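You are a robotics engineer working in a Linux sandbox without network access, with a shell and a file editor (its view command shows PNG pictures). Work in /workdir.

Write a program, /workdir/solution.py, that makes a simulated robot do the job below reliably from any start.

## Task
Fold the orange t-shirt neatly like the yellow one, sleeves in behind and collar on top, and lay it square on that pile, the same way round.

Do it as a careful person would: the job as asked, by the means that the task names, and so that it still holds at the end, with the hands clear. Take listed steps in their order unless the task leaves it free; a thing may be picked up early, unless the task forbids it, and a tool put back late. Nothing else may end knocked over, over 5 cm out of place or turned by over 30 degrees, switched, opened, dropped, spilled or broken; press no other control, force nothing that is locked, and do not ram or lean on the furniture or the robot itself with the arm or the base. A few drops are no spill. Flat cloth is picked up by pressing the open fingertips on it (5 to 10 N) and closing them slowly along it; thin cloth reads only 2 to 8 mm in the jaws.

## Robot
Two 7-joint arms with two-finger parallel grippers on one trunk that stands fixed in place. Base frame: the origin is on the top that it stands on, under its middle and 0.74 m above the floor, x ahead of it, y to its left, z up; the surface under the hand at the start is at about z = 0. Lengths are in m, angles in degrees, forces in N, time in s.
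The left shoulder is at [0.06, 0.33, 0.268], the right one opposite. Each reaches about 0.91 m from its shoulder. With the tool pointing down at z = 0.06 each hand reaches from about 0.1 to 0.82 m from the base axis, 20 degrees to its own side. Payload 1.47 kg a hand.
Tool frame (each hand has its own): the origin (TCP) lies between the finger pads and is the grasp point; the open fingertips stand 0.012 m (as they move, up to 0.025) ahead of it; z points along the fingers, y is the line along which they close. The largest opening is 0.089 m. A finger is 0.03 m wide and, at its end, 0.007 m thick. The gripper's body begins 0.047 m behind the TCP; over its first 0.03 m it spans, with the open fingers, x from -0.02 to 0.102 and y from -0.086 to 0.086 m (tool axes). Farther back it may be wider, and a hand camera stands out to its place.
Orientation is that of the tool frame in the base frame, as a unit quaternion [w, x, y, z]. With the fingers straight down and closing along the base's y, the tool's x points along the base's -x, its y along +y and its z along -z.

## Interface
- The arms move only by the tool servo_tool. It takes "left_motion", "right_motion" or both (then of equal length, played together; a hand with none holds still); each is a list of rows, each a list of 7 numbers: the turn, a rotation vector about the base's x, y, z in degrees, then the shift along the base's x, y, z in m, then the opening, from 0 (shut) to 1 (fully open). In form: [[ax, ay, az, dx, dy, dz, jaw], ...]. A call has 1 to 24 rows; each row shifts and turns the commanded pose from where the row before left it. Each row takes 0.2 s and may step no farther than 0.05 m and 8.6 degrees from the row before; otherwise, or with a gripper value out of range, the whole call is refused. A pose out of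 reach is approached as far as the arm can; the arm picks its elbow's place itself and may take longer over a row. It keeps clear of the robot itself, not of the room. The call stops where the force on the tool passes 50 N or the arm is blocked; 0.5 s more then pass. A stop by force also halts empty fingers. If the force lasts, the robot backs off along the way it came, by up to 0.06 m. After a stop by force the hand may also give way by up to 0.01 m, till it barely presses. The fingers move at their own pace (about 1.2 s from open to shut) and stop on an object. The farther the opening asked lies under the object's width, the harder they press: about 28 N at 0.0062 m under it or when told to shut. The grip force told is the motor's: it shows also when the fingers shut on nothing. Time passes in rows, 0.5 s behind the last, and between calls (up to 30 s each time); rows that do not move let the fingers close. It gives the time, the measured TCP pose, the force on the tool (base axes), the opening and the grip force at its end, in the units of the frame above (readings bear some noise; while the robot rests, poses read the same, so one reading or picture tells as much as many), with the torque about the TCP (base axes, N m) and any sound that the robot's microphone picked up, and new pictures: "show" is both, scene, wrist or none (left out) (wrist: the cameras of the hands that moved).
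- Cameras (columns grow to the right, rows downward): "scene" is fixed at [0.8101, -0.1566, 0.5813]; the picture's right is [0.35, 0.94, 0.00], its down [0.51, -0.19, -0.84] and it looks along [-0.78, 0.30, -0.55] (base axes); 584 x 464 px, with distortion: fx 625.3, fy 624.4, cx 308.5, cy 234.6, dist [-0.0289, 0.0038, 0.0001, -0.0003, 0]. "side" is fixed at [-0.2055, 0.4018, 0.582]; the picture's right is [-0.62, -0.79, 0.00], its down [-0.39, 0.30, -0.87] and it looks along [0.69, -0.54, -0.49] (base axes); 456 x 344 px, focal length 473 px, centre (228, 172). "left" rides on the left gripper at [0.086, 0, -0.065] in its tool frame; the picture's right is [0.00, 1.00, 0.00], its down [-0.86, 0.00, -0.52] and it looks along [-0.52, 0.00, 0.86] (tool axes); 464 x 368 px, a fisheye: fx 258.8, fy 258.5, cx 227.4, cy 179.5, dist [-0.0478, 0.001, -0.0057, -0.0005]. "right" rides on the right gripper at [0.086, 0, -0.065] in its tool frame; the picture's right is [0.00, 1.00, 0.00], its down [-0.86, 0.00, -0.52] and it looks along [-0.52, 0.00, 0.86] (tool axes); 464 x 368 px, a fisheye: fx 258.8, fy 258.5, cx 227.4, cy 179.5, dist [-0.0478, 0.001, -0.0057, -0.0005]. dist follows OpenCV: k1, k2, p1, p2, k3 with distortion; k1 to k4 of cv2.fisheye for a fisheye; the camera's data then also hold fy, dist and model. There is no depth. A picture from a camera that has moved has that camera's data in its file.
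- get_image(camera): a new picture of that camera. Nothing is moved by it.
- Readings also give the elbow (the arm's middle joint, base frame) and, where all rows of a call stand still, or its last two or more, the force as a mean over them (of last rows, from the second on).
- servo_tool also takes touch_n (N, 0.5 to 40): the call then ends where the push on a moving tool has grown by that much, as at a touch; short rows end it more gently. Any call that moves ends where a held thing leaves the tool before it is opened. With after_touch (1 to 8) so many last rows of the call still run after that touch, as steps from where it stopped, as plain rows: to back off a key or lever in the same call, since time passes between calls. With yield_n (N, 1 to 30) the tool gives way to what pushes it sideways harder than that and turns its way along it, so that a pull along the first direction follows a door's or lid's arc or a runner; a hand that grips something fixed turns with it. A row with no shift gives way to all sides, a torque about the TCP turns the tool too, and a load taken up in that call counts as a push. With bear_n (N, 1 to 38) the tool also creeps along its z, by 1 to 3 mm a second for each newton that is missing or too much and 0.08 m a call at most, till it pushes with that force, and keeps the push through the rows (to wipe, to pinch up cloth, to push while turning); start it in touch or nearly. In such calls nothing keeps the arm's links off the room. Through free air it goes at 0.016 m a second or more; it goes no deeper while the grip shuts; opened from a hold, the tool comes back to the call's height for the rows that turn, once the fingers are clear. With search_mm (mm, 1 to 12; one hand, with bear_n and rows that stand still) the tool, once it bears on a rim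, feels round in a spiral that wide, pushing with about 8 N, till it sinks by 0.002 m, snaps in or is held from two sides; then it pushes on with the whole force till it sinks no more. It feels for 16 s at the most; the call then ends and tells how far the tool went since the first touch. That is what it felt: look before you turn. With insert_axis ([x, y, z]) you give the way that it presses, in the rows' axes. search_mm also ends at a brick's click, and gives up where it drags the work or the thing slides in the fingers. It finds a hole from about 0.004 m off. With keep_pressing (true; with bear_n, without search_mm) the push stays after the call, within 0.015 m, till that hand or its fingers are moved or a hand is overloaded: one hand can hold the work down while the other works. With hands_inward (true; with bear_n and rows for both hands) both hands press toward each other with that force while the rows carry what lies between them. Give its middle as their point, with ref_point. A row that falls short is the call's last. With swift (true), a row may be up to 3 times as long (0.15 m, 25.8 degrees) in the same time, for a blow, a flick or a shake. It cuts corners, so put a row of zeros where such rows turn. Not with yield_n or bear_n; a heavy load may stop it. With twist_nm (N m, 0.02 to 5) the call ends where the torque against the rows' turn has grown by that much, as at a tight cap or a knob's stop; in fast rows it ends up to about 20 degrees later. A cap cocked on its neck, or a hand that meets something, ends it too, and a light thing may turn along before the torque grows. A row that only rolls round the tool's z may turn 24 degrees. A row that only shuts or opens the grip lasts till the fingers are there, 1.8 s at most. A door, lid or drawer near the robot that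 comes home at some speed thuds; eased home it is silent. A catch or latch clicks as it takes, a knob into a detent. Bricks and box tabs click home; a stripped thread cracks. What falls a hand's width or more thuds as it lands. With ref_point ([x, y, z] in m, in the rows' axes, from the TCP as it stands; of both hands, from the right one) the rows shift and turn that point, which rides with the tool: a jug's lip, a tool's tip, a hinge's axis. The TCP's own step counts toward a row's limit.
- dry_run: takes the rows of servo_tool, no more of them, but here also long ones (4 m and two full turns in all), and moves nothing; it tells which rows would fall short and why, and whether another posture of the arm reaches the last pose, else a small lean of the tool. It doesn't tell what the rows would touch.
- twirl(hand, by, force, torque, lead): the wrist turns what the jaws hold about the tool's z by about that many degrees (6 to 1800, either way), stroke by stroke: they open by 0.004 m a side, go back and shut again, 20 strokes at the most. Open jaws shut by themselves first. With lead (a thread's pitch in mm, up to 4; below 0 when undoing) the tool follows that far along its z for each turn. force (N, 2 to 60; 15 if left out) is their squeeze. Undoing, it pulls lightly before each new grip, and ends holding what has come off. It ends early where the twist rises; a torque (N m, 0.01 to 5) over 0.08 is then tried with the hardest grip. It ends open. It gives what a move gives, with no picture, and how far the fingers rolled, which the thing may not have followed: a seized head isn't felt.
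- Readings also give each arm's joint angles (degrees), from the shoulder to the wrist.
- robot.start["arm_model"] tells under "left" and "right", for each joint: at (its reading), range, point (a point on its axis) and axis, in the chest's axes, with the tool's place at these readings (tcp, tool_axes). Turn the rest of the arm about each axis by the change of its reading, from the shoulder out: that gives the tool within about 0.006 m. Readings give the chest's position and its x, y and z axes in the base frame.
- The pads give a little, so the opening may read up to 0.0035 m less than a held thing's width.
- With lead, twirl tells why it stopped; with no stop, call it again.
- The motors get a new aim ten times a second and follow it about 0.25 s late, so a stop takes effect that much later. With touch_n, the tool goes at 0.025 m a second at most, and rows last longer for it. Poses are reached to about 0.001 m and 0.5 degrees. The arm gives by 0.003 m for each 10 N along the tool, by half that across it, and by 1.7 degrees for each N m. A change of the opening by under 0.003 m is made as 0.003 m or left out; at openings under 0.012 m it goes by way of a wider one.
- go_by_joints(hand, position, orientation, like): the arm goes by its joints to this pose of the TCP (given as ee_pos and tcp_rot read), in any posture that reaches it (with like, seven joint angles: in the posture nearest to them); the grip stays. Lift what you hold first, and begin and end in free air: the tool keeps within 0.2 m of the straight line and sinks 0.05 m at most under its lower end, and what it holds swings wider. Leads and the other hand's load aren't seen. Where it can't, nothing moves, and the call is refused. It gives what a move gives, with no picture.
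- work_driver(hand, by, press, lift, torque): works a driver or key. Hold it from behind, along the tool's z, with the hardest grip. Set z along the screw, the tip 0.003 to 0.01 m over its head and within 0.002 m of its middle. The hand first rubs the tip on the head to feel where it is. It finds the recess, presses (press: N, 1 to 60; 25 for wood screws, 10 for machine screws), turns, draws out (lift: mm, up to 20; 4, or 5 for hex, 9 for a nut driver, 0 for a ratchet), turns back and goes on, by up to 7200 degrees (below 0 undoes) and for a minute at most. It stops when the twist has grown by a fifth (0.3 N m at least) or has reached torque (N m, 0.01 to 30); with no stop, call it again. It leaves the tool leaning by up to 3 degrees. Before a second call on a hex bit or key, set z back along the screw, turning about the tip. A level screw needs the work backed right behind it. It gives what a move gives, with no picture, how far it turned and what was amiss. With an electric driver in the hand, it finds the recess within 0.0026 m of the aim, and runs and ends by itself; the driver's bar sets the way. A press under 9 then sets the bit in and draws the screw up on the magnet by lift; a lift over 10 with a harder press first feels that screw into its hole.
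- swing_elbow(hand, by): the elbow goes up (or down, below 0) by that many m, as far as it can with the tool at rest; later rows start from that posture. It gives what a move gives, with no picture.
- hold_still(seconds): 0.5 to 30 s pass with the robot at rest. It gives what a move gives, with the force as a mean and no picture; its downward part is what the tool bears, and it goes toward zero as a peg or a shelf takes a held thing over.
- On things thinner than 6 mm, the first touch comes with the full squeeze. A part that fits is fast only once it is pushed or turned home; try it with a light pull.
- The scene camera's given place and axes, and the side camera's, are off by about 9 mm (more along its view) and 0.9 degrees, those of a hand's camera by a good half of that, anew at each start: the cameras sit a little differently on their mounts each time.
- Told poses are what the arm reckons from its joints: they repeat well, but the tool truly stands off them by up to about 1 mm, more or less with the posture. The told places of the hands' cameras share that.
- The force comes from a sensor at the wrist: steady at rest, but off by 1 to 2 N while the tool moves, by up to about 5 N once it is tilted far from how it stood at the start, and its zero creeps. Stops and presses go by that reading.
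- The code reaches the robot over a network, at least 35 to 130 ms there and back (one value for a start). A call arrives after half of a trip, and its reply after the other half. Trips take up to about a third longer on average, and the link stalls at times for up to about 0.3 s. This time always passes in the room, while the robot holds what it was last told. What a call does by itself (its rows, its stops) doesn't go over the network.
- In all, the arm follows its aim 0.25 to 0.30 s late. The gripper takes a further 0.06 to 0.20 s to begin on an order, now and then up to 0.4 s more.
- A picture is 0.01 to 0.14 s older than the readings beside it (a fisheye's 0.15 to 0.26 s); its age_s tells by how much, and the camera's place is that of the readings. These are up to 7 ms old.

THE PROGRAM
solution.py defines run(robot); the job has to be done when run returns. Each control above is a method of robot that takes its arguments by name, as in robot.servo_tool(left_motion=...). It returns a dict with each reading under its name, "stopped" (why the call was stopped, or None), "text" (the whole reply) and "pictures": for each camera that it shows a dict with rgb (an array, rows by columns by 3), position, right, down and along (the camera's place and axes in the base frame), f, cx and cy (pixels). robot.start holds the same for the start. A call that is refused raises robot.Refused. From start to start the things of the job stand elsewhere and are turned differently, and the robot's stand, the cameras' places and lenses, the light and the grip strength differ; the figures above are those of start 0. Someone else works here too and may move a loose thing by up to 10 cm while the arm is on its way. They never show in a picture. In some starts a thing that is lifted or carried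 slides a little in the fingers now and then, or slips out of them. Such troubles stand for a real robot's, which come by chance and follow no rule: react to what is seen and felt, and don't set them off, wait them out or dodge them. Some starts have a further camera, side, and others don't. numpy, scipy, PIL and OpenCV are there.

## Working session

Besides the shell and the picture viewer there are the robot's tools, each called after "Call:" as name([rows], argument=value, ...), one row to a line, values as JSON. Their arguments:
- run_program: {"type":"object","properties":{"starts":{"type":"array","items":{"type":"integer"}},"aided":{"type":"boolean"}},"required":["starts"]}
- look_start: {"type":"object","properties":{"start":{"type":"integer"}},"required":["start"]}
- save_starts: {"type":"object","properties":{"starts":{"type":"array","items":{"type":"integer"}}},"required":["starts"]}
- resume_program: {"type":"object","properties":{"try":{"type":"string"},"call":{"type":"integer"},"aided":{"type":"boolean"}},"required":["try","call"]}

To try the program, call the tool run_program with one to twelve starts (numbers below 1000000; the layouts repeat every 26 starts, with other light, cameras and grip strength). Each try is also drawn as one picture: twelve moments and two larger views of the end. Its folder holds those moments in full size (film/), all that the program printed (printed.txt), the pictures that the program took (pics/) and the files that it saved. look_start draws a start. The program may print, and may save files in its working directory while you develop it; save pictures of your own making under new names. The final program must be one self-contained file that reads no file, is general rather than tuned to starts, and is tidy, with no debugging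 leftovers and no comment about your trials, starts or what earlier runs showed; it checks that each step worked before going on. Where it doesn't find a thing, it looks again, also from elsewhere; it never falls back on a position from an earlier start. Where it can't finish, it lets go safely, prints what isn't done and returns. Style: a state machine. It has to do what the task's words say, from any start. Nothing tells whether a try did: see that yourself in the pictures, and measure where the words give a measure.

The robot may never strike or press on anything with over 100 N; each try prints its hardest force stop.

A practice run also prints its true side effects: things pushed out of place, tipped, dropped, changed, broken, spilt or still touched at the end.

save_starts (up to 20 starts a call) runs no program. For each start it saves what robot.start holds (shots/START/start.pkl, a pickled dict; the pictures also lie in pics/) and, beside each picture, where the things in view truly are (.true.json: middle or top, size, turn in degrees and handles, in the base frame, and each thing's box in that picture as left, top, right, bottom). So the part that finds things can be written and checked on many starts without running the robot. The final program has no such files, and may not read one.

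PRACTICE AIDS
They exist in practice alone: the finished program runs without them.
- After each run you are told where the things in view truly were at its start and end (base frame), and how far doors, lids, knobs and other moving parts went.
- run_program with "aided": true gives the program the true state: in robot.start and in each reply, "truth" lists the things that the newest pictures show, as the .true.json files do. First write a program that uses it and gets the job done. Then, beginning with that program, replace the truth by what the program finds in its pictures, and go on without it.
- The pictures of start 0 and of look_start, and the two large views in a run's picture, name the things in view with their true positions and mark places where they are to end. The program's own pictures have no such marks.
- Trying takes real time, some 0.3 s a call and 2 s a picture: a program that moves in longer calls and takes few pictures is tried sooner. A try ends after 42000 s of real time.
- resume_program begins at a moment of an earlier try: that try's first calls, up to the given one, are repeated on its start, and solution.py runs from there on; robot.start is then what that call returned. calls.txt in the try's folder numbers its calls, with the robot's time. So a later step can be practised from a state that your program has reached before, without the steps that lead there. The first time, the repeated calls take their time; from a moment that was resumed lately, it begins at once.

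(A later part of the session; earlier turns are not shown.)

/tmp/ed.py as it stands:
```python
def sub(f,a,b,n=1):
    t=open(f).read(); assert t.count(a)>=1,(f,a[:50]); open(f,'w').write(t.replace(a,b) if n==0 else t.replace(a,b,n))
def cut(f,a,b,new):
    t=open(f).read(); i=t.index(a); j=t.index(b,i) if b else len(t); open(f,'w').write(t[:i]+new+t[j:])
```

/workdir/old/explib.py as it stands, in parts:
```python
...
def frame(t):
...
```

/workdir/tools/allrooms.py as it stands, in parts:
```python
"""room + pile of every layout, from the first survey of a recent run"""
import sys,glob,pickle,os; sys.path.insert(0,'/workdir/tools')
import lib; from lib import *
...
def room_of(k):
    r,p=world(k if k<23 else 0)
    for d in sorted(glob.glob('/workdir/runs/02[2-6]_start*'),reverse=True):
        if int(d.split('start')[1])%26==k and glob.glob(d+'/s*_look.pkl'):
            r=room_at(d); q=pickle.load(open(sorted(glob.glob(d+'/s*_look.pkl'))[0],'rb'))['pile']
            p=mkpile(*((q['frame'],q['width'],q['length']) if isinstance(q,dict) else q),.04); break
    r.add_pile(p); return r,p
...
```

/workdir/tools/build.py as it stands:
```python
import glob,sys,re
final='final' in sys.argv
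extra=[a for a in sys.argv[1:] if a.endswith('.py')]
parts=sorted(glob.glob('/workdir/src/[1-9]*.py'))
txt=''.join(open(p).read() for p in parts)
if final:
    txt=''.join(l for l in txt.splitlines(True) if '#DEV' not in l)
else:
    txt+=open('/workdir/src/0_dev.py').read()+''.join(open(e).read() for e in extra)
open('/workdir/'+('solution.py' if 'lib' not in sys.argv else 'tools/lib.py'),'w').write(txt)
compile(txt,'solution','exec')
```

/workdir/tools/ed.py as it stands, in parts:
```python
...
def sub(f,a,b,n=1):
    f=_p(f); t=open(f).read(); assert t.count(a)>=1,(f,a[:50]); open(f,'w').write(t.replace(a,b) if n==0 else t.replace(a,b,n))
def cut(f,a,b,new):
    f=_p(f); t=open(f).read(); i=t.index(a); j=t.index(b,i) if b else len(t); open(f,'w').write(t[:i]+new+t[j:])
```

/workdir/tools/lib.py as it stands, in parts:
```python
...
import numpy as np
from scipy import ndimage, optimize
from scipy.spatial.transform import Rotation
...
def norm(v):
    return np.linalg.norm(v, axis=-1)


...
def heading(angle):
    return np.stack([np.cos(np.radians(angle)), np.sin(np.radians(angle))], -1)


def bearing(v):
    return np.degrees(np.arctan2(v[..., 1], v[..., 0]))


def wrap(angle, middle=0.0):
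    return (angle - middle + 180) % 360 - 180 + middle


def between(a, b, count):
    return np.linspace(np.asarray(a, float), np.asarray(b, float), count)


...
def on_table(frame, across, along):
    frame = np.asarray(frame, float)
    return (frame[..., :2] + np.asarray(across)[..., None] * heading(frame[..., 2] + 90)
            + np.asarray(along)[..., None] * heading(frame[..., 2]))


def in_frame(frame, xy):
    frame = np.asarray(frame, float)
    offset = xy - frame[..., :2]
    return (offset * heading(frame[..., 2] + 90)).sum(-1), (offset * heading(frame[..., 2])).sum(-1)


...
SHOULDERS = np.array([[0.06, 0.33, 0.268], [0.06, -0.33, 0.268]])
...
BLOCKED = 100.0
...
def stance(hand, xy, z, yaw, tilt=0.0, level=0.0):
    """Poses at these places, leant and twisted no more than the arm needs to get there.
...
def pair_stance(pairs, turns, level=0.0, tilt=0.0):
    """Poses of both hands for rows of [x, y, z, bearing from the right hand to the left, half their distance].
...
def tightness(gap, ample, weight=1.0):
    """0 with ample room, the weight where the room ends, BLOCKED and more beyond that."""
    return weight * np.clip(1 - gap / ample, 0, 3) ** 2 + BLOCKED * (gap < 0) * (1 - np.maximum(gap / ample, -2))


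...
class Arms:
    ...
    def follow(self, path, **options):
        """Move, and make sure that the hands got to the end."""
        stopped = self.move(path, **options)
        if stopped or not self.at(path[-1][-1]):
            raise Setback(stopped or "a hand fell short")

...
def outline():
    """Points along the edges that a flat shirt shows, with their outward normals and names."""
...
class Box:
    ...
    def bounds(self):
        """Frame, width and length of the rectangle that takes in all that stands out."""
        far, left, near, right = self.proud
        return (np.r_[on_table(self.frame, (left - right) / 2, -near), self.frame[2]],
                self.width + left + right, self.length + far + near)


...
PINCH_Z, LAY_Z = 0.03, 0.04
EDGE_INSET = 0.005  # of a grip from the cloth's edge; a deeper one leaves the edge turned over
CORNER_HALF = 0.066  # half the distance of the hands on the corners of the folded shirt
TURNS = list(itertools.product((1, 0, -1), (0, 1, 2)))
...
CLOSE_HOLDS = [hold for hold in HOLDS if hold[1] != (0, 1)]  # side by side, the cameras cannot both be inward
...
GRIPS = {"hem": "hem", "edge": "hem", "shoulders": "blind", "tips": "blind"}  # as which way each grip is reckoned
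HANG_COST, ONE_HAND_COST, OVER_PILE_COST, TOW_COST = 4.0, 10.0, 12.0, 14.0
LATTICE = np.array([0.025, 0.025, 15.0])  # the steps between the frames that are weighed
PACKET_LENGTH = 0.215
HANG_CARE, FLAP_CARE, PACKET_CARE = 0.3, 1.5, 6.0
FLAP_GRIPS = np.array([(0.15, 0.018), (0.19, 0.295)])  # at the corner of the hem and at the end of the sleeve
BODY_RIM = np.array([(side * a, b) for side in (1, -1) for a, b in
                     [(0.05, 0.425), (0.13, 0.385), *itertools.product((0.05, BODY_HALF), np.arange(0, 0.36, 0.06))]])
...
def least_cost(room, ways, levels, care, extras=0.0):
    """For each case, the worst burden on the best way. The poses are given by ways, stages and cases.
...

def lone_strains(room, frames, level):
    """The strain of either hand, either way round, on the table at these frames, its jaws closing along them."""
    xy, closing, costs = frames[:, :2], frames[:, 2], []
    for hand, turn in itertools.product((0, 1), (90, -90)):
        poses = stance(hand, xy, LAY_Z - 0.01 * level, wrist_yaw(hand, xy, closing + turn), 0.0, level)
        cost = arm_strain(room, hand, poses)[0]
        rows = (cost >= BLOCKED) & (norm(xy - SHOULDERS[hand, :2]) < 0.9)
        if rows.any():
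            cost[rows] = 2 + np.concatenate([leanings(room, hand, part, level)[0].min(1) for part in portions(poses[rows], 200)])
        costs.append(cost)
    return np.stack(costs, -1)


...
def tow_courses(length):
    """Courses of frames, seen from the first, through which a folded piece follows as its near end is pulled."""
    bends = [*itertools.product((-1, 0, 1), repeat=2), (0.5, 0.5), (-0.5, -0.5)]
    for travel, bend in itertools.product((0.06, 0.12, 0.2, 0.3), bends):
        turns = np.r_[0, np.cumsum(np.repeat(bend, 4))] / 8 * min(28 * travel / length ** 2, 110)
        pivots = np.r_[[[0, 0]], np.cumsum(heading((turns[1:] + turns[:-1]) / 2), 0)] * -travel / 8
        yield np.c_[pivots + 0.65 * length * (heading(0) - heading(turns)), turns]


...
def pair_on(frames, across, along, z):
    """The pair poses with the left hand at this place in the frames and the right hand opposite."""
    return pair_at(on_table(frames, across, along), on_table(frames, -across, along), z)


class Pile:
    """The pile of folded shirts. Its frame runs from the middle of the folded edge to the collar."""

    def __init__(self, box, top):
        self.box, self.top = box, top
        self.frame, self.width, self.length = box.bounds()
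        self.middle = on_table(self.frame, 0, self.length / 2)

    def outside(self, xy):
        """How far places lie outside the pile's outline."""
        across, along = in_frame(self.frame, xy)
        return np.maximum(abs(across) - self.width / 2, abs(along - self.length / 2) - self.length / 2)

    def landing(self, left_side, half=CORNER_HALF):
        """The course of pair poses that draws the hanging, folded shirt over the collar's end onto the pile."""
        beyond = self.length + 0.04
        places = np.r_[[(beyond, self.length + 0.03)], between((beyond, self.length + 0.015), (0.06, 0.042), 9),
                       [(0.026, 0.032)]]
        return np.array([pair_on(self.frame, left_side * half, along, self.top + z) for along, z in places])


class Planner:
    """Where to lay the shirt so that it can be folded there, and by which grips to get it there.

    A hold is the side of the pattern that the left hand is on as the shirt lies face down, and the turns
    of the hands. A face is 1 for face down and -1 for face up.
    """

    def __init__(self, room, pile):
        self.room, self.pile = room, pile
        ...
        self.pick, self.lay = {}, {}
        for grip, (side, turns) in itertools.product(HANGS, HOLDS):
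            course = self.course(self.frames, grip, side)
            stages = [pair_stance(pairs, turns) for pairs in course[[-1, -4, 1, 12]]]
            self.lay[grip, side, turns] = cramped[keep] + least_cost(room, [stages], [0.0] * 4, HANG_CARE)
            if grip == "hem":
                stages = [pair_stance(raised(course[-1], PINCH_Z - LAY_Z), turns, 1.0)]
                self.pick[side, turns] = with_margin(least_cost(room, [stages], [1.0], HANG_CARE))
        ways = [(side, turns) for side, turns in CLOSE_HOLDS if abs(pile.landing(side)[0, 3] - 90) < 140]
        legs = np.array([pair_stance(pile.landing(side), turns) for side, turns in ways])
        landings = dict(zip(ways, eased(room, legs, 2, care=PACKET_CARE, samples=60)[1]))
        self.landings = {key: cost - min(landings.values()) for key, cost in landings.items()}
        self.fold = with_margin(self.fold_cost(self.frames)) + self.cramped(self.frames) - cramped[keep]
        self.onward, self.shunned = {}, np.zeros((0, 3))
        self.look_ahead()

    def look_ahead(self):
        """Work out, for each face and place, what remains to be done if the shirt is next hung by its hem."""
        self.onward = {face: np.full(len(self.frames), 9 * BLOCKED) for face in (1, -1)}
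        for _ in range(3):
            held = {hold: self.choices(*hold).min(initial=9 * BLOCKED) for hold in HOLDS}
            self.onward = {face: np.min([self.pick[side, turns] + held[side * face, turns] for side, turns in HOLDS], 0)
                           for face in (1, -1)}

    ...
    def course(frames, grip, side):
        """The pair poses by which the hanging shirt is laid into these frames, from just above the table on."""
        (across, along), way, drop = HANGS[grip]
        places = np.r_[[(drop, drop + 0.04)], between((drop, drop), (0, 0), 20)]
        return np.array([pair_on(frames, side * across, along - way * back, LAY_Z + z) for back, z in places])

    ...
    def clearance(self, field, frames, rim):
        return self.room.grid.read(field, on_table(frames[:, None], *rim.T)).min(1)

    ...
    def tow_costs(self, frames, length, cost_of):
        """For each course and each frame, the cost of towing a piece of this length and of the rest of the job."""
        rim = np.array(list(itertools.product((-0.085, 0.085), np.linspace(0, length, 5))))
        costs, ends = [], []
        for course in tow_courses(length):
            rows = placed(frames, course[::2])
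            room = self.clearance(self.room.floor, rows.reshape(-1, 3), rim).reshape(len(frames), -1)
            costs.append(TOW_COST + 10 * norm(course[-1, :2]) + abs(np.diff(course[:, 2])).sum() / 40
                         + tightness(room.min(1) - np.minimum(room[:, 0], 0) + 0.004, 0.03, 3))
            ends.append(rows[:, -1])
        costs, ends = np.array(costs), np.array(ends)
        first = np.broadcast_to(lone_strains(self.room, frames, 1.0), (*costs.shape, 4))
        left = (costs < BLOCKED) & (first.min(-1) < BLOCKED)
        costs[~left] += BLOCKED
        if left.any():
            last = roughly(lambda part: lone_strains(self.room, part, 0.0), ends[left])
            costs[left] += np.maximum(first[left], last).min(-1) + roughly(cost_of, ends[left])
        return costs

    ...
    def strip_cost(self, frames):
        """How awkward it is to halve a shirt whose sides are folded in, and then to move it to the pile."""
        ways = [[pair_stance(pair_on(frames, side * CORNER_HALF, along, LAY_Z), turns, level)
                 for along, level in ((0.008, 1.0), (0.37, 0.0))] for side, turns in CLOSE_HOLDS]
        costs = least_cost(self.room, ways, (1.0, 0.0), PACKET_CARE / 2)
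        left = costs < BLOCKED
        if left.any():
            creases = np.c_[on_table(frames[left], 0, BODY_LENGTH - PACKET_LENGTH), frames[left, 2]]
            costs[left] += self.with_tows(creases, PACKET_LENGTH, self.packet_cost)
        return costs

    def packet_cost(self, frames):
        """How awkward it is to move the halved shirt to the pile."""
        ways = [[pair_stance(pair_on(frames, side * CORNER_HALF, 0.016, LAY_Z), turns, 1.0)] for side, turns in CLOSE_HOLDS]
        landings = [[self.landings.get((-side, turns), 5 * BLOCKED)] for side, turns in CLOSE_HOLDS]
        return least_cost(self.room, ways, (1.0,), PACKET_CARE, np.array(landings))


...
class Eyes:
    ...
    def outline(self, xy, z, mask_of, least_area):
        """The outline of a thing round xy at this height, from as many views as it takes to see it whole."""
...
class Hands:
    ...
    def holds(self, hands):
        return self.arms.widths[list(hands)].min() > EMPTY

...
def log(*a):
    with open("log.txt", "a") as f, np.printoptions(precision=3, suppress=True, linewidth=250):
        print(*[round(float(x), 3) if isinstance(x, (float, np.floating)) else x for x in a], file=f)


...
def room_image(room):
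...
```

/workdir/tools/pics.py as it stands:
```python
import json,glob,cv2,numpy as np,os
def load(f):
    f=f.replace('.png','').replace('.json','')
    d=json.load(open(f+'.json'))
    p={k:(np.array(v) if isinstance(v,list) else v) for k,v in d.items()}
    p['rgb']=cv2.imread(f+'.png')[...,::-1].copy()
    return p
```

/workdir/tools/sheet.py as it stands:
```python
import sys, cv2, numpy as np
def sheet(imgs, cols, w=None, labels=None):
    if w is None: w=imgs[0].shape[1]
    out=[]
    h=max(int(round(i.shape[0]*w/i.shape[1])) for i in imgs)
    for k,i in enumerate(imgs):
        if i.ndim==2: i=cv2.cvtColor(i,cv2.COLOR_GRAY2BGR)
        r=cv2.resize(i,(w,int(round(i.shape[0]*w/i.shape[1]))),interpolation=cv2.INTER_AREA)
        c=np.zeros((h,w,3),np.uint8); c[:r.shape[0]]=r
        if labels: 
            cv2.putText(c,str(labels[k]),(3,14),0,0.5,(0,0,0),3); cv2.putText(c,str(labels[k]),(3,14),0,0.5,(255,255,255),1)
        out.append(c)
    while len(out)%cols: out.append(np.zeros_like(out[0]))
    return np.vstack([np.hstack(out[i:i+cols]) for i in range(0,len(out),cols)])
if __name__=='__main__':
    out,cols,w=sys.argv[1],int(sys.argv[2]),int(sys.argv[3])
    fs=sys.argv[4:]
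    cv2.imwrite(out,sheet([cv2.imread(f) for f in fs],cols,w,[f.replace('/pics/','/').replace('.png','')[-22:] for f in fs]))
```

```bash
cd /workdir; grep -n "bear_n" runs/026_start185/log.txt | cut -c1-330 | tail -8; echo; grep -h "bear_n" runs/02[456]_start*/log.txt | awk '{print}' | grep -v "stopped None" | cut -c1-300 | head -10
```

```text
234:  mv t=510  bear_n | l [571, 195, 30, 24, 21, 9] f[-2, 2, 7] w2.0 e[23, 32, 51] j[-5, 26, 21, 125, -64, 25, -85]
253:  mv t=542  bear_n | l [428, -86, 29, 237, 0, 0] f[-1, 2, 7] w4.4 e[25, 23, 47] j[19, 38, 33, 106, -28, 44, 124]
273:  mv t=576  bear_n | l [332, 348, 28, 228, -7, -8] f[1, 0, 7] w3.3 e[9, 32, 56] j[-29, -6, 22, 161, 18, 34, 26] | r [114, 132, 29, 216, -8, -6] f[1, -2, 7] w2.4 e[17, -19, 50] j[42, 29, 40, 122, -17, 44, 56]
293:  mv t=596  bear_n | l [466, 278, 29, 147, 0, 0] f[-2, 0, 7] w1.5 e[17, 33, 55] j[-6, 11, 13, 142, -5, 27, -22]
307:  mv t=629  bear_n | l [406, 350, 35, -1, 24, -1] f[0, 2, 1] w35.6 e[12, 34, 56] j[-30, 1, 20, 172, -14, -17, -176] | r [528, 278, 31, 361, 22, 0] f[0, -1, -1] w36.1 e[24, -10, 30] j[47, 74, 28, 41, -52, 62, -106]
326:  mv t=681  bear_n | l [409, 349, 32, -2, 23, -1] f[0, 1, 6] w3.3 e[12, 34, 56] j[-21, 2, 11, 170, -16, -16, -176] | r [533, 277, 28, 361, 22, 1] f[-2, -4, 7] w0.0 e[24, -10, 29] j[48, 76, 26, 37, -49, 62, -108]
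349:  mv t=714  bear_n | l [475, 314, 27, 149, 0, 0] f[-2, 0, 8] w0.0 e[17, 34, 54] j[-10, 12, 12, 141, -5, 27, -24]
363:  mv t=732  bear_n | l [478, 320, 27, 149, 0, 0] f[0, 1, 3] w0.0 e[18, 34, 54] j[-8, 13, 9, 140, -4, 28, -27]

  mv t=103  bear_n | l [266, 120, 27, 145, 4, -3] f[0, 0, 4] w4.4 e[1, 26, 55] j[-15, -17, 73, 166, 45, 20, -20] | r [454, -10, 28, 145, -3, 2] f[0, -1, 7] w5.2 e[24, -28, 50] j[8, 30, 30, 118, -17, 38, 84]
  mv t=157  bear_n | l [465, 201, 27, 83, 0, -2] f[-1, 0, 7] w2.9 e[18, 33, 54] j[-8, 15, 24, 139, -9, 28, -73] | r [435, -52, 28, 263, 0, 2] f[0, 0, 7] w2.9 e[21, -29, 52] j[5, 22, 30, 130, -18, 31, -35]
  mv t=219  bear_n | l [272, 267, 28, 183, -5, 0] f[-1, 0, 6] w2.3 e[0, 28, 56] j[-14, -21, 38, 173, 29, 32, -1] | r [531, 214, 28, 367, 6, 1] f[0, -1, 7] w3.2 e[27, -14, 35] j[37, 65, 26, 54, -32, 62, -123]
  mv t=266  bear_n | l [567, 64, 27, 52, 0, 0] f[-2, 1, 7] w2.9 e[28, 29, 47] j[4, 38, 27, 103, -24, 44, -85] | r [383, -173, 30, 232, 0, 0] f[-1, 0, 7] w2.9 e[13, -31, 56] j[2, 4, 23, 152, -4, 24, -23]
  mv t=303  bear_n | l [368, 274, 30, 214, -14, -9] f[1, 0, 7] w4.4 e[13, 33, 56] j[-10, 4, 15, 150, 15, 40, 27] | r [131, 110, 29, 213, -8, -5] f[0, -1, 7] w4.0 e[18, -21, 51] j[32, 28, 46, 128, -20, 41, 59]
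  mv t=332  bear_n | l [418, 239, 28, 139, 2, -1] f[-1, 0, 7] w4.4 e[14, 31, 56] j[17, 5, -2, 152, 2, 22, -29] | r [525, 151, 31, 133, -10, 11] f[1, 1, 7] w3.6 e[30, -20, 39] j[23, 57, 28, 71, -10, 56, 92]
  mv t=364  bear_n | l [262, 72, 36, 143, 8, -7] f[-1, 1, 7] w7.5 e[6, 30, 56] j[25, -6, 29, 166, 0, 9, 17] | r [387, -18, 33, 143, -11, 9] f[0, 1, 8] w7.5 e[21, -29, 52] j[6, 22, 33, 130, 4, 36, 71]
  mv t=407  bear_n | l [429, -259, 72, 243, -2, -4] f[0, 2, 7] w4.8 e[25, 13, 38] j[40, 58, 31, 62, -24, 64, 131] | r [332, -459, 73, 244, 3, 4] f[0, 1, 6] w3.6 e[3, -32, 56] j[-26, -16, -1, 162, 9, 33, -99]
  mv t=454  bear_n | l [260, 158, 29, 130, 3, -3] f[0, 2, 6] w0.0 e[1, 30, 56] j[5, -17, 46, 172, 38, 20, -35] | r [355, 47, 30, 130, -11, 14] f[1, 1, 6] w2.9 e[21, -27, 52] j[13, 24, 34, 129, 8, 29, 87]
  mv t=484  bear_n | l [165, 197, 32, 101, -3, 19] f[0, 1, 8] w4.4 e[-4, 33, 55] j[24, -25, 43, 173, 15, 46, -30] | r [213, -39, 29, 281, 0, 3] f[2, 1, 7] w5.6 e[7, -29, 56] j[7, -3, 57, 160, 13, 19, -50]
```

```bash
cd /workdir; sed -n 300,312p runs/026_start185/log.txt | cut -c1-330; grep -n "bear_n" runs/026_start185/calls.txt | tail -5 | cut -c1-400; python - <<'E'
import glob,re
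n=0;bad=0
for f in glob.glob('/workdir/runs/02[0-6]_start*/log.txt'):
    for l in open(f):
        if 'bear_n' in l:
            n+=1
            w=[float(x) for x in re.findall(r' w([\d.]+)',l)]
            if max(w)>12: bad+=1; print(f[14:28],l[:250].strip())
print(n,bad)
E
```

```text
  pic 30 strip
choose [[0, 129], [0, 129], [0, 13], [0, 109]]
  mv t=611  swift | l [306, 502, 400, 215, 0, 0] f[0, 1, 0] w88.9 e[-4, 27, 54] j[-32, -32, -2, 118, -1, 94, 1] | r [306, -501, 400, 145, 0, 0] f[-1, 0, -1] w88.4 e[-4, -28, 54] j[-30, -32, -3, 118, -2, 94, 2]
  mv t=615  joints | l [306, 502, 400, 55, 0, 0] f[0, 1, 0] w88.9 e[-4, 28, 54] j[-31, -32, -3, 118, -1, 94, -158]
  mv t=619  joints | r [306, -501, 400, 272, 0, 0] f[0, 0, -1] w88.4 e[-4, -27, 54] j[-32, -32, -2, 118, -1, 94, -125]
  mv t=625  swift | l [406, 349, 85, -2, 25, -1] f[0, 2, 1] w35.6 e[3, 37, 56] j[18, -16, -37, 169, -53, 0, -149] | r [526, 277, 85, 359, 30, 0] f[-1, 0, 0] w36.1 e[24, -11, 35] j[47, 65, 25, 50, -56, 62, -98]
  mv t=628  touch_n | l [405, 349, 35, -1, 24, -1] f[0, 1, 1] w35.6 e[12, 34, 56] j[-30, 1, 21, 172, -14, -17, -176] | r [527, 278, 35, 361, 22, 0] f[-1, -1, -1] w35.6 e[24, -10, 31] j[47, 73, 28, 41, -52, 62, -106]
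  mv t=629  bear_n | l [406, 350, 35, -1, 24, -1] f[0, 2, 1] w35.6 e[12, 34, 56] j[-30, 1, 20, 172, -14, -17, -176] | r [528, 278, 31, 361, 22, 0] f[0, -1, -1] w36.1 e[24, -10, 30] j[47, 74, 28, 41, -52, 62, -106]
  mv t=634  | l [211, 19, 52, -28, 13, -13] f[1, 2, 1] w0.0 e[7, 31, 56] j[53, -6, 5, 165, -46, 5, -105] | r [328, -60, 50, 329, 4, 14] f[0, 0, -1] w0.0 e[13, -33, 56] j[-50, 9, 89, 158, -2, 10, -108]
  mv t=636  | l [211, 19, 52, -28, 13, -13] f[0, 1, 0] w30.8 e[7, 31, 56] j[53, -6, 5, 165, -46, 5, -105] | r [328, -59, 50, 329, 4, 14] f[0, 0, 0] w30.8 e[13, -33, 56] j[-50, 9, 89, 158, -2, 10, -108]
  mv t=638  | l [196, -6, 122, -28, 13, -13] f[1, 2, 1] w30.8 e[4, 38, 56] j[70, -20, 0, 162, -20, 22, -122] | r [313, -86, 120, 329, 4, 14] f[0, 0, -1] w30.8 e[9, -44, 54] j[-95, 28, 130, 160, -25, 30, -92]
SETBACK the cloth slipped from the fingers
  mv t=638  | l [196, -6, 141, -28, 13, -13] f[1, 1, 0] w30.8 e[4, 39, 56] j[71, -23, -1, 161, -18, 27, -123] | r [313, -85, 141, 329, 4, 14] f[0, 0, -1] w30.8 e[8, -46, 54] j[-96, 32, 133, 158, -26, 35, -90]
025_start169/l mv t=712  bear_n | l [364, -245, 30, 128, 0, 0] f[0, 1, 1] w88.8 e[23, 13, 41] j[43, 53, 27, 77, -26, 57, 23]
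025_start169/l mv t=716  bear_n | l [413, -111, 17, 83, 0, 0] f[-1, 0, 0] w88.8 e[26, 22, 46] j[20, 42, 36, 104, -33, 46, -24] SHORT 13
026_start185/l mv t=629  bear_n | l [406, 350, 35, -1, 24, -1] f[0, 2, 1] w35.6 e[12, 34, 56] j[-30, 1, 20, 172, -14, -17, -176] | r [528, 278, 31, 361, 22, 0] f[0, -1, -1] w36.1 e[24, -10, 30] j[47, 74, 28, 41, -52, 62, -106]
025_start165/l mv t=324  bear_n | l [320, 56, 31, 81, 0, 0] f[0, 0, 1] w88.8 e[15, 30, 55] j[-5, 10, 49, 148, -17, 26, -39]
025_start165/l mv t=326  bear_n | l [232, 104, 28, 127, 0, 0] f[1, 0, 1] w88.8 e[2, 29, 56] j[5, -12, 54, 166, 26, 24, -18]
025_start164/l mv t=422  bear_n | l [321, 45, 26, 78, 0, 0] f[0, 0, 2] w88.9 e[16, 29, 55] j[-1, 13, 46, 146, -20, 27, -40]
025_start164/l mv t=425  bear_n | l [232, 98, 22, 123, 1, 0] f[1, 0, 4] w89.1 e[4, 29, 56] j[7, -9, 52, 166, 18, 20, -16]
025_start163/l mv t=466  bear_n | l [261, 22, 29, 123, 0, 0] f[1, 1, 0] w88.3 e[12, 28, 55] j[15, 7, 40, 150, -10, 24, 8] | r [395, -182, 32, 124, 0, 0] f[1, 0, 1] w89.0 e[14, -31, 56] j[-10, 5, 33, 150, -6, 25, 85]
025_start163/l mv t=468  bear_n | l [381, 42, 20, 93, 0, 0] f[0, 0, 2] w89.0 e[19, 29, 53] j[5, 19, 34, 136, -22, 29, -29] | r [395, -202, 24, 93, 0, 0] f[1, 1, 1] w89.0 e[14, -32, 56] j[-9, 6, 28, 152, -6, 23, 112]
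025_start163/l mv t=491  bear_n | l [355, 48, 28, 100, 0, 0] f[1, 1, 0] w88.3 e[17, 29, 54] j[1, 15, 41, 141, -20, 29, -21] | r [398, -189, 29, 100, 0, 0] f[1, 0, 0] w89.0 e[14, -32, 56] j[-12, 6, 33, 150, -8, 25, 108]
025_start163/l mv t=494  bear_n | l [263, 19, 19, 123, 0, 0] f[1, 1, 1] w89.0 e[14, 27, 55] j[13, 11, 41, 149, -18, 24, 13] | r [396, -183, 22, 123, 0, 0] f[1, 0, 1] w89.0 e[15, -32, 55] j[-13, 8, 35, 150, -11, 24, 89]
025_start163/l mv t=539  bear_n | l [303, 5, 29, 118, 0, 0] f[1, 1, 1] w89.0 e[17, 28, 54] j[5, 16, 46, 142, -24, 29, 9]
025_start163/l mv t=541  bear_n | l [364, 5, 22, 178, 0, 0] f[0, 1, 1] w89.0 e[19, 27, 53] j[16, 20, 29, 134, -20, 30, 59]
025_start163/l mv t=554  bear_n | l [332, -6, 30, 163, 0, 0] f[1, 0, 0] w89.0 e[17, 26, 54] j[19, 17, 31, 136, -17, 30, 46]
025_start163/l mv t=556  bear_n | l [305, 4, 26, 118, 0, 0] f[1, 1, 1] w89.0 e[17, 27, 54] j[11, 15, 40, 142, -21, 28, 6]
025_start156/l mv t=271  bear_n | l [392, 167, 26, 255, 0, 0] f[0, 0, 0] w88.9 e[14, 31, 55] j[-10, 7, 35, 150, -10, 24, 109] | r [330, -71, 24, 255, 0, 0] f[0, 0, 0] w88.9 e[14, -29, 55] j[11, 8, 31, 149, -11, 24, -24]
025_start156/l mv t=274  bear_n | l [389, 167, 17, 285, 0, 0] f[0, 1, 6] w89.2 e[15, 31, 55] j[-4, 9, 29, 150, -11, 22, 139] | r [454, -70, 17, 285, 0, 0] f[-1, 0, 4] w89.2 e[22, -29, 52] j[4, 25, 28, 127, -21, 32, -57]
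025_start156/l mv t=299  bear_n | l [390, 167, 24, 282, 0, 0] f[0, 0, 0] w88.9 e[15, 32, 55] j[-12, 8, 36, 150, -12, 24, 137] | r [443, -71, 26, 283, 0, 0] f[0, 0, -1] w88.9 e[21, -30, 52] j[3, 22, 31, 129, -21, 33, -53]
025_start156/l mv t=302  bear_n | l [393, 169, 17, 255, 0, 0] f[0, 0, 5] w88.9 e[16, 32, 55] j[-15, 10, 38, 150, -16, 23, 113] | r [333, -65, 16, 255, 1, 0] f[2, 0, 5] w89.6 e[15, -28, 55] j[12, 11, 30, 147, -16, 24, -19]
025_start156/l mv t=369  bear_n | l [355, -44, 26, -11, 0, 0] f[0, 0, 1] w88.9 e[22, 26, 51] j[15, 26, 37, 126, -27, 36, -120]
025_start156/l mv t=371  bear_n | l [415, -45, 21, 50, 0, 0] f[-1, 1, 4] w88.9 e[22, 24, 50] j[24, 30, 23, 117, -19, 37, -71]
025_start156/l mv t=389  bear_n | l [406, -50, 25, 40, 0, 0] f[0, 0, 0] w88.9 e[24, 25, 50] j[16, 31, 33, 117, -27, 39, -73]
025_start156/l mv t=391  bear_n | l [354, -48, 21, -11, 0, 0] f[1, 0, 4] w89.2 e[24, 27, 50] j[8, 31, 44, 125, -36, 38, -113]
025_start174/l mv t=509  bear_n | l [197, -72, 30, 153, 0, 0] f[0, 0, 0] w88.7 e[-3, 18, 51] j[-44, -30, 117, 135, 46, 39, 12] | r [415, -185, 29, 153, 0, 0] f[0, 0, 0] w88.7 e[15, -32, 55] j[-8, 9, 29, 147, -10, 26, 57]
025_start174/l mv t=512  bear_n | l [197, -68, 20, 123, 0, 0] f[0, 0, 1] w88.7 e[-1, 18, 52] j[-49, -28, 123, 137, 42, 35, -16] | r [331, -275, 19, 123, 0, 0] f[0, 1, 2] w88.7 e[7, -31, 56] j[-10, -8, 24, 168, 10, 19, 62]
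025_start174/l mv t=533  bear_n | l [196, -67, 29, 130, 0, 0] f[0, 0, 0] w88.7 e[-1, 19, 52] j[-48, -25, 122, 137, 39, 35, -7] | r [354, -254, 30, 130, 0, 0] f[0, 0, 0] w88.7 e[8, -31, 56] j[-11, -6, 27, 163, 7, 22, 60]
025_start174/l mv t=536  bear_n | l [196, -72, 22, 153, 0, 0] f[0, 0, 0] w88.7 e[-2, 18, 51] j[-46, -30, 120, 135, 45, 37, 12] | r [414, -185, 21, 153, 0, 0] f[0, 0, 1] w88.7 e[16, -32, 55] j[-8, 10, 28, 147, -12, 25, 59]
025_start168/l mv t=291  bear_n | l [243, 205, 27, 168, -6, 1] f[0, -1, 0] w88.5 e[2, 33, 56] j[22, -18, 14, 174, 14, 29, 11] | r [484, 154, 25, 168, 0, 0] f[0, 0, 0] w88.7 e[28, -19, 41] j[27, 52, 30, 80, -29, 56, 76]
025_start168/l mv t=294  bear_n | l [272, 202, 18, 138, 0, 0] f[-1, 0, 5] w88.7 e[5, 33, 56] j[24, -12, 9, 174, 7, 19, -16] | r [457, 38, 16, 138, 0, 0] f[1, 2, 5] w89.5 e[25, -24, 48] j[19, 35, 26, 111, -23, 39, 100]
025_start168/l mv t=311  bear_n | l [269, 201, 26, 144, 0, 0] f[0, 0, 0] w88.5 e[3, 33, 56] j[22, -15, 12, 174, 9, 21, -10] | r [467, 53, 25, 143, 0, 0] f[0, 0, 0] w88.7 e[26, -25, 47] j[15, 38, 31, 106, -27, 44, 98]
025_start168/l mv t=314  bear_n | l [244, 204, 18, 168, -6, 1] f[0, 0, 5] w89.5 e[3, 32, 56] j[21, -14, 16, 174, 14, 26, 11] | r [484, 153, 16, 168, 0, 0] f[0, -2, 5] w89.5 e[28, -19, 40] j[26, 54, 32, 80, -32, 55, 78]
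025_start168/l mv t=361  bear_n | l [334, 180, 26, 163, 0, 0] f[0, -1, 1] w88.7 e[9, 30, 56] j[-1, -3, 30, 161, 4, 22, 9]
025_start168/l mv t=364  bear_n | l [443, 264, 22, 208, 0, 0] f[-1, -2, 5] w89.2 e[16, 33, 55] j[-8, 10, 17, 146, -7, 25, 43]
025_start158/l mv t=580  bear_n | l [296, 16, 29, -23, 0, 0] f[0, 0, 0] w88.8 e[16, 29, 54] j[2, 14, 48, 144, -22, 28, -134]
025_start158/l mv t=582  bear_n | l [357, 16, 21, 37, 0, 0] f[-1, 0, 1] w88.8 e[19, 27, 53] j[13, 19, 32, 136, -20, 29, -82]
025_start158/l mv t=600  bear_n | l [344, 4, 28, 22, 0, 0] f[0, 0, 0] w88.8 e[18, 27, 53] j[11, 19, 37, 136, -22, 31, -93]
025_start158/l mv t=602  bear_n | l [296, 14, 22, -23, 0, 0] f[0, 0, 0] w88.8 e[17, 29, 54] j[2, 16, 48, 144, -27, 28, -130]
634 37
```

```bash
cd /workdir; cat tools/ed.py; cat tools/world.py; cat > /tmp/e1.py <<'E'
import sys; sys.path.insert(0,'/workdir/tools')
from ed import *
P='6_plan'
sub(P,'''HANG_COST, ONE_HAND_COST, OVER_PILE_COST, TOW_COST = 4.0, 10.0, 12.0, 14.0''',
'''HANG_COST, ONE_HAND_COST, OVER_PILE_COST, TOW_COST, HAUL_COST = 4.0, 10.0, 12.0, 14.0, 25.0''')
sub(P,'''PACKET_LENGTH = 0.215
''','''PACKET_LENGTH = 0.215
PIVOT = 0.65  # a piece that is pulled by one end turns about the point at this share of its length
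TIGHTEST_BEND = 28.0  # over the square of its length: the turn per metre that such a piece can follow
''')
sub(P,'''min(28 * travel / length ** 2, 110)''','''min(TIGHTEST_BEND * travel / length ** 2, 110)''')
sub(P,'''        yield np.c_[pivots + 0.65 * length * (heading(0) - heading(turns)), turns]
''','''        yield np.c_[pivots + PIVOT * length * (heading(0) - heading(turns)), turns]


def haul_course(start, end, count=21):
    """The frames through which the halved shirt, pulled by its folded edge, gets to a frame and arrives straight."""
    (first, last), (off, on) = on_table([start, end], 0, PIVOT * PACKET_LENGTH), -heading(np.array([start[2], end[2]]))
    span = norm(last - first)
    knots = np.array([first, first + 0.3 * span * off, last - 0.55 * span * on, last - 0.27 * span * on, last])
    curve, times = interpolate.BPoly(knots[:, None], (0, 1)), np.linspace(0, 1, count)
    directions = wrap(bearing(-curve(times, 1)), start[2])
    return np.c_[curve(times) - PIVOT * PACKET_LENGTH * heading(directions), directions]


def sharpness(course):
    """The sharpest bend of a haul, as a share of what the shirt can follow."""
    travels = norm(np.diff(on_table(course, 0, PIVOT * PACKET_LENGTH), axis=0))
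    return (abs(np.diff(course[:, 2])) / travels).max() * PACKET_LENGTH ** 2 / TIGHTEST_BEND


def rim_of(length):
    """Places along the sides of a folded piece, across and along."""
    return np.array(list(itertools.product((-0.085, 0.085), np.linspace(0, length, 5))))
''')
sub(P,'''        rim = np.array(list(itertools.product((-0.085, 0.085), np.linspace(0, length, 5))))
''','')
sub(P,'''rows.reshape(-1, 3), rim)''','''rows.reshape(-1, 3), rim_of(length))''')
cut(P,'class Pile:','class Planner:','''class Berth:
    """A place to turn the halved shirt over onto. Its frame runs from the middle of the folded edge to the collar."""

    def __init__(self, frame, length, top):
        self.frame, self.length, self.top = frame, length, top

    def landing(self, left_side, half=CORNER_HALF):
        """The course of pair poses that draws the hanging, folded shirt over the collar's end onto this place."""
        beyond = self.length + 0.04
        places = np.r_[[(beyond, self.length + 0.03)], between((beyond, self.length + 0.015), (0.06, 0.042), 9),
                       [(0.026, 0.032)]]
        return np.array([pair_on(self.frame, left_side * half, along, max(self.top + z, LAY_Z)) for along, z in places])


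class Pile(Berth):
    """The pile of folded shirts."""

    def __init__(self, box, top):
        frame, self.width, length = box.bounds()
        super().__init__(frame, length, top)
        self.box, self.middle = box, on_table(frame, 0, length / 2)

    def outside(self, xy):
        """How far places lie outside the pile's outline."""
        across, along = in_frame(self.frame, xy)
        return np.maximum(abs(across) - self.width / 2, abs(along - self.length / 2) - self.length / 2)

    def hauling(self, start):
        """Rows of x, y, z and direction for a hand that pulls the halved shirt from a frame on the table onto the pile."""
        frames = haul_course(start, np.r_[on_table(self.frame, 0, 0.01), self.frame[2]])
        xy = on_table(frames, 0, PACKET_INSET)
        travel = np.r_[0, np.cumsum(norm(np.diff(xy, axis=0)))]
        edge = travel[np.argmax(self.outside(xy) < 0)]
        z = np.interp(travel, (0, max(edge - 0.07, 0.001), max(edge - 0.03, 0.02), edge + 0.04, edge + 0.1),
                      (PINCH_Z + 0.007, PINCH_Z + 0.007, self.top + 0.055, self.top + 0.055, self.top + 0.036))
        return np.c_[xy, z, frames[:, 2]]


''')
sub(P,'''CORNER_HALF = 0.066 ''','''PACKET_INSET = 0.016  # of a grip that is to catch all layers of a folded piece
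CORNER_HALF = 0.066 ''')
cut(P,'''        ways = [(side, turns) for side, turns in CLOSE_HOLDS if abs''','''        self.fold = with_margin''','''        self.berths = [(self.landing_costs([pile])[:, 0], pile), *self.stagings()]
        self.landings = np.min([costs for costs, _ in self.berths], 0)
        self.landings -= min(self.landings.min(), BLOCKED / 2)
''')
sub(P,'''    def look_ahead(self):''','''    def landing_costs(self, berths):
        """For each of the close holds and each berth, how awkward it is to turn the shirt over onto it."""
        costs = []
        for side, turns in CLOSE_HOLDS:
            stages = np.array([pair_stance(berth.landing(-side)[[-1, 0, 6]], turns) for berth in berths]).swapaxes(0, 1)
            costs.append(least_cost(self.room, [stages], [0.0] * 3, PACKET_CARE))
        return np.array(costs)

    def stagings(self):
        """Berths on the table from which one hand can haul the shirt onto the pile, each with its costs by holds."""
        room, pile, rim = self.room, self.pile, rim_of(PACKET_LENGTH)
        across, along, turn = np.mgrid[-0.3:0.31:0.03, 0.12:0.42:0.03, -90:91:15].reshape(3, -1)
        frames = np.c_[on_table(pile.frame, across, along), pile.frame[2] + turn]
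        frames = frames[(self.clearance(room.floor, frames, rim) > 0.01) & (pile.outside(frames[:, :2]) > 0.05)]
        courses = np.array([haul_course(frame, pile.frame) for frame in frames]).reshape(-1, 21, 3)
        bends = np.array([sharpness(course) for course in courses])
        frames, courses, bends = frames[bends < 1], courses[bends < 1], bends[bends < 1]
        if not len(frames):
            return []
        gaps = self.clearance(room.bare, courses[:, ::4].reshape(-1, 3), rim).reshape(len(frames), -1).min(1)
        hands = np.maximum(lone_strains(room, frames, 1.0), lone_strains(room, pile.frame[None], 0.0, pile.top))
        costs = (HAUL_COST + 6 * bends + abs(frames[:, 2] - pile.frame[2]) / 10 + 20 * pile.outside(frames[:, :2])
                 + tightness(gaps + 0.005, 0.03, 3) + hands.min(1))
        order = np.argsort(costs)[:60]
        berths = [Berth(frame, pile.length, 0.0) for frame in frames[order]]
        by_holds = self.landing_costs(berths) + costs[order]
        return [(by_holds[:, k], berths[k]) for k in np.unique(by_holds.argmin(1)) if by_holds[:, k].min() < BLOCKED]

    def look_ahead(self):''')
sub(P,'''def lone_strains(room, frames, level):
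    """The strain of either hand, either way round, on the table at these frames, its jaws closing along them."""''','''def lone_strains(room, frames, level, ground=0.0):
    """The strain of either hand, either way round, on the ground at these frames, its jaws closing along them."""''')
sub(P,'''stance(hand, xy, LAY_Z - 0.01 * level, wrist''','''stance(hand, xy, ground + LAY_Z - 0.01 * level, wrist''')
sub(P,'''        ways = [[pair_stance(pair_on(frames, side * CORNER_HALF, 0.016, LAY_Z), turns, 1.0)] for side, turns in CLOSE_HOLDS]
        landings = [[self.landings.get((-side, turns), 5 * BLOCKED)] for side, turns in CLOSE_HOLDS]
        return least_cost(self.room, ways, (1.0,), PACKET_CARE, np.array(landings))''','''        return self.pick_cost(frames, self.landings)

    def pick_cost(self, frames, onward):
        """The cost of taking the halved shirt up by the best of the close holds, each with its cost to follow."""
        ways = [[pair_stance(pair_on(frames, side * CORNER_HALF, PACKET_INSET, LAY_Z), turns, 1.0)] for side, turns in CLOSE_HOLDS]
        return least_cost(self.room, ways, (1.0,), PACKET_CARE, onward[:, None])''')
sub(P,'''        ways = [[pair_stance(pair_on(frames, side * CORNER_HALF, along, LAY_Z), turns, level)
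                 for along, level in ((0.008, 1.0), (0.37, 0.0))] for side, turns in CLOSE_HOLDS]
        costs = least_cost(self.room, ways, (1.0, 0.0), PACKET_CARE / 2)''','''        stages = ((0.008, LAY_Z, 1.0), (0.37, LAY_Z, 0.0), (0.19, 0.14, 0.5))
        ways = [[pair_stance(pair_on(frames, side * CORNER_HALF, along, z), turns, level) for along, z, level in stages]
                for side, turns in CLOSE_HOLDS]
        costs = least_cost(self.room, ways, [level for *_, level in stages], PACKET_CARE / 2)''')
sub('1_geometry','from scipy import ndimage, optimize','from scipy import interpolate, ndimage, optimize')
E
python /tmp/e1.py && python tools/build.py lib && cat > /tmp/berth.py <<'E'
import sys,time; sys.path.insert(0,'/workdir/tools')
import lib; from lib import *
from allrooms import room_of
def one(k):
    r,pile=room_of(k); p=Planner.__new__(Planner); p.room,p.pile=r,pile; t=time.time()
    d=p.landing_costs([pile])[:,0]; s=p.stagings()
    return '%d pile %s direct %s %.1fs '%(k,pile.frame.round(2),np.sort(d)[:4].round(),time.time()-t)+' '.join('(%.2f %.2f %.0f: %.0f)'%(*in_frame(pile.frame,b.frame[:2]),b.frame[2]-pile.frame[2],c.min()) for c,b in s)
from multiprocessing import Pool
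with Pool(2) as P:
    for l in P.imap(one,[int(a) for a in sys.argv[1:]]): print(l,flush=True)
E
OMP_NUM_THREADS=1 python /tmp/berth.py $(seq 0 25)
```

```text
def _p(f): return f if '/' in f else f'/workdir/src/{f}.py'
def sub(f,a,b,n=1):
    f=_p(f); t=open(f).read(); assert t.count(a)>=1,(f,a[:50]); open(f,'w').write(t.replace(a,b) if n==0 else t.replace(a,b,n))
def cut(f,a,b,new):
    f=_p(f); t=open(f).read(); i=t.index(a); j=t.index(b,i) if b else len(t); open(f,'w').write(t[:i]+new+t[j:])
import sys,glob,json; sys.path.insert(0,'/workdir/tools')
from lib import *
from pics import load
from sheet import sheet
import pickle,time
class FakeBox:
    def __init__(s,*a): s.a=a; s.proud=np.array([.009,.003,.003,.003])
    def bounds(s): return s.a
def mkpile(f,w,l,top=.042): return Pile(FakeBox(np.array(f,float),w,l),top)
def world(k):
    d=glob.glob(f'/workdir/runs/00[56]_start{k}')[0]
    vs=[View(load(f)) for f in sorted(glob.glob(d+'/pics/002_[lr]*.png'))+sorted(glob.glob(d+'/pics/003_[lr]*.png'))]
    r=Room(vs)
    T={}
    for f in glob.glob(f'/workdir/shots/{k}/pics/*.true.json'):
        for t in json.load(open(f))['things']: T[t['name']]=t
    y=T['folded yellow t-shirt']; a=y['yaw']+90
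    return r,mkpile([*(np.array(y['centre'][:2])-.1145*heading(a)),a],.189,.229,.042)
if __name__=='__main__':
  ims=[];L=[]
  for k in ([int(a) for a in sys.argv[1:]] or range(23)):
    r,pile=world(k); t=time.time(); p=Planner(r,pile)
    land=min(p.landings.values())
    lay=np.min([c for h,c in p.lay.items() if h[0]=='shoulders'],0)
    tot=p.fold+lay; i=np.argmin(tot)
    print(k,'n',len(p.frames),'land %.1f'%land,'best fold %.1f lay %.1f foot %.1f'%(p.fold[i]-land,lay[i],p.foot[i]),'dir',p.frames[i,2],'ok',(tot<tot[i]+2).sum(),
      'again by class',[float(round(min((p.again[f]+p.foot)[np.cos(np.radians(p.frames[:,2]-a))>.9].min(initial=999),999),1)) for f,a in ((1,180),(1,0))],'t %.1f'%(time.time()-t))
    im=cv2.resize(room_image(r),None,fx=1,fy=1)
    cv2.polylines(im,[((on_table(p.frames[i],*np.array(BODY[:1]+SLEEVE+BODY[2:]+[(-a,b) for a,b in (BODY[:1]+SLEEVE+BODY[2:])[::-1]]).T)-r.grid.low)/.005)[:,::-1].astype(np.int32)],1,(0,0,255),1)
    ims.append(im[:,40:320]);L.append(k)
  cv2.imwrite('/workdir/view/a.png',sheet(ims,6,260,L))
0 pile [ 0.29 -0.39 19.48] direct [ 4.  6.  6. 10.] 1.1s (0.18 0.30 60: 43) (0.24 0.27 45: 43) (0.21 0.30 60: 45) (0.27 0.27 45: 44)
1 pile [  0.31   0.3  261.44] direct [5. 5. 5. 6.] 1.4s (0.00 0.30 0: 34) (-0.06 0.30 -15: 38)
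2 pile [ 0.17 -0.43  4.47] direct [4. 8. 8. 8.] 0.9s 
3 pile [ 0.18 -0.3  10.47] direct [4. 7. 8. 8.] 0.9s 
4 pile [  0.08  -0.47 -30.03] direct [900. 900. 900. 900.] 1.0s 
5 pile [  0.09   0.04 -10.64] direct [  6.   9.  10. 900.] 1.4s (0.00 0.30 0: 30) (0.00 0.30 -30: 34) (0.00 0.33 -30: 35) (0.03 0.30 -30: 35)
6 pile [ 0.15 -0.19 -2.18] direct [  6.   6.   9. 900.] 1.1s (-0.03 0.27 0: 33) (-0.06 0.27 0: 32) (0.00 0.27 -30: 34)
7 pile [  0.48   0.41 214.05] direct [  1.   1.   3. 900.] 1.6s (-0.00 0.30 0: 39) (0.03 0.30 0: 34) (0.09 0.30 15: 36) (0.06 0.30 30: 36) (0.09 0.33 30: 37) (0.09 0.30 30: 36)
8 pile [ 0.24 -0.5  13.36] direct [4. 6. 6. 9.] 0.9s (0.15 0.30 75: 50) (0.18 0.30 75: 51)
9 pile [ 0.28 -0.29  0.33] direct [  1.   2.   2. 900.] 0.8s 
10 pile [ 0.16 -0.22 31.75] direct [  3.   4.   4. 900.] 1.7s (0.06 0.30 30: 37) (0.09 0.30 30: 38) (0.18 0.33 15: 38) (0.06 0.30 45: 37) (0.09 0.30 45: 38)
11 pile [  0.12  -0.   -15.11] direct [  2.   8.  10. 900.] 1.0s (0.00 0.30 0: 28) (0.00 0.30 -30: 33)
12 pile [ 0.16 -0.22 30.78] direct [  3.   3.   4. 900.] 1.2s (0.06 0.30 15: 35) (0.00 0.30 30: 36) (-0.03 0.30 30: 37) (0.03 0.30 30: 36) (0.12 0.30 0: 35)
13 pile [4.9000e-01 1.2000e-01 1.7184e+02] direct [  1.   3.   4. 900.] 0.5s (0.03 0.30 45: 41)
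14 pile [ 0.3  -0.28 45.  ] direct [3. 4. 5. 5.] 1.2s (0.06 0.30 -45: 40) (0.00 0.33 -75: 43) (0.03 0.33 90: 48) (0.06 0.33 90: 50) (0.00 0.33 -90: 46) (0.00 0.33 90: 48)
15 pile [  0.28  -0.05 -23.  ] direct [  1.   2.   3. 900.] 1.0s 
16 pile [  0.44   0.42 171.25] direct [ 7. 10. 10. 13.] 0.3s 
17 pile [ 0.14 -0.19 21.  ] direct [ 6.  6.  6. 12.] 1.6s (0.03 0.30 45: 39) (-0.06 0.30 -45: 39) (0.18 0.30 30: 40) (0.12 0.30 45: 40) (0.15 0.30 45: 39) (0.15 0.27 45: 39) (0.03 0.30 60: 41)
18 pile [4.8000e-01 1.4000e-01 1.9082e+02] direct [  1.   2.   3. 900.] 1.2s (-0.03 0.30 -30: 51) (0.09 0.30 -15: 42) (0.09 0.33 -15: 44) (0.03 0.30 60: 44) (0.06 0.30 60: 44) (0.03 0.33 90: 45)
19 pile [ 0.31 -0.32 37.15] direct [  3.   4.   5. 900.] 1.1s (-0.03 0.27 -15: 35) (-0.12 0.30 0: 42) (-0.09 0.27 -15: 40) (-0.12 0.33 15: 47)
20 pile [ 0.26 -0.2  12.37] direct [1. 3. 4. 9.] 1.1s 
21 pile [  0.26   0.54 -73.47] direct [  7.   7.  13. 900.] 1.3s (-0.00 0.30 0: 32) (-0.00 0.30 15: 32)
22 pile [  0.27   0.44 -84.  ] direct [ 6.  7.  7. 10.] 1.5s (-0.03 0.30 -15: 34) (-0.09 0.33 0: 35) (-0.06 0.30 -15: 36)
23 pile [  0.19  -0.29 -28.62] direct [  5.   5.   6. 900.] 0.9s 
24 pile [ 0.26 -0.29 15.19] direct [1. 6. 6. 8.] 1.0s (0.21 0.30 60: 46) (0.12 0.30 75: 46) (0.18 0.30 75: 45)
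25 pile [ 0.17 -0.29 19.17] direct [ 5.  6.  6. 11.] 1.1s (0.03 0.30 -45: 45) (0.03 0.30 45: 41) (0.06 0.30 45: 41)
```

```bash
cd /workdir; cat tools/replan.py | head -40; cat > /tmp/v4.py <<'E'
import sys,time; sys.path.insert(0,'/workdir/tools')
import lib; from lib import *
from allrooms import room_of
from replan import draw
from sheet import sheet
ims=[];L=[4,22,14]
for k in L:
    r,p=room_of(k); im=room_image(r)
    P=lambda q:np.round((q-r.grid.low)/.005)[...,::-1].astype(np.int32)
    cv2.polylines(im,[P(on_table(p.frame,np.array([1,1,0,-1,-1])*.095,np.array([0,.22,.25,.22,0])))],1,(0,0,255),1)
    for s in SHOULDERS: cv2.circle(im,tuple(P(s[:2]).tolist()),11,(0,0,0),1)
    ims.append(cv2.resize(im,None,fx=1.5,fy=1.5))
cv2.imwrite('/workdir/view/a.png',np.vstack(ims))
E
python /tmp/v4.py; ls runs | grep -E "02[0-6]_start" | awk -F start '{if ($2%26==4||$2%26==22||$2%26==14) print}'
```

```text
"""replan.py RUN start[:n]...: planner's best places from a stashed room"""
import sys,glob,pickle,time; sys.path.insert(0,'/workdir/tools')
import lib; from lib import *
from world import mkpile
from sheet import sheet
def stashed(run,s,n=0):
    f=sorted(glob.glob(f'/workdir/runs/{run}_start{s}/s*_look.pkl'),key=lambda f:int(f.split('/s')[-1].split('_')[0]))[n]
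    d=pickle.load(open(f,'rb')); r=Room()
    for k,v in d['room'].items(): setattr(r,k,v.astype(np.float32) if getattr(v,'dtype',0)==np.float16 else v)
    if 'bare' not in d['room']: r.bare=np.where(r.floor<r.low-1e-3,r.floor,r.grid.distance((r.floor<0)&(r.low>0))).astype(np.float32)
    if 'space' not in d['room']:
        from allrooms import room_at
        r.space=room_at(f'/workdir/runs/{run}_start{s}').space
    p=d['pile']; p=(p['frame'],p['width'],p['length']) if isinstance(p,dict) else p
    return r,mkpile(*p,.04),d
def draw(r,pile,frames):
    im=room_image(r); P=lambda xy:((xy-r.grid.low)/.005)[:,::-1].astype(np.int32)
    o=BODY[:1]+[(.156,.23),(.205,.26),(.2,.32)]+BODY[1:]; o=np.array(o+[(-a,b) for a,b in o[::-1]])
    for f,c in zip(frames,((0,0,255),(0,160,0),(255,0,0))): cv2.polylines(im,[P(on_table(f,*o.T))],1,c,1)
    cv2.circle(im,tuple(map(int,P(on_table(pile.frame,0,pile.length)[None])[0])),3,(0,0,0),-1)
    return im[:200,50:310]
if __name__=='__main__':
  ims=[];L=[]
  for a in sys.argv[2:]:
    s,n=(a.split(':')+['0'])[:2]; r,pile,d=stashed(sys.argv[1],s,int(n)); t=time.time(); p=Planner(r,pile)
    lay=np.min([p.lay['hem',a,b] for a,b in HOLDS],0); tot=lay+p.fold; b=list(p.best_places(tot,3))
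    print(s,'n',len(p.frames),'ok',(tot<100).sum(),'land',{k:round(v) for k,v in p.landings.items() if v<100},*[f"| {p.frames[i].round(2).tolist()} lay {lay[i]:.0f} fold {p.fold[i]:.0f}" for i in b],'%.0fs'%(time.time()-t))
    ims.append(draw(r,pile,p.frames[b])); L.append(s)
  cv2.imwrite('/workdir/view/a.png',sheet(ims,5,310,L))
024_start134
```

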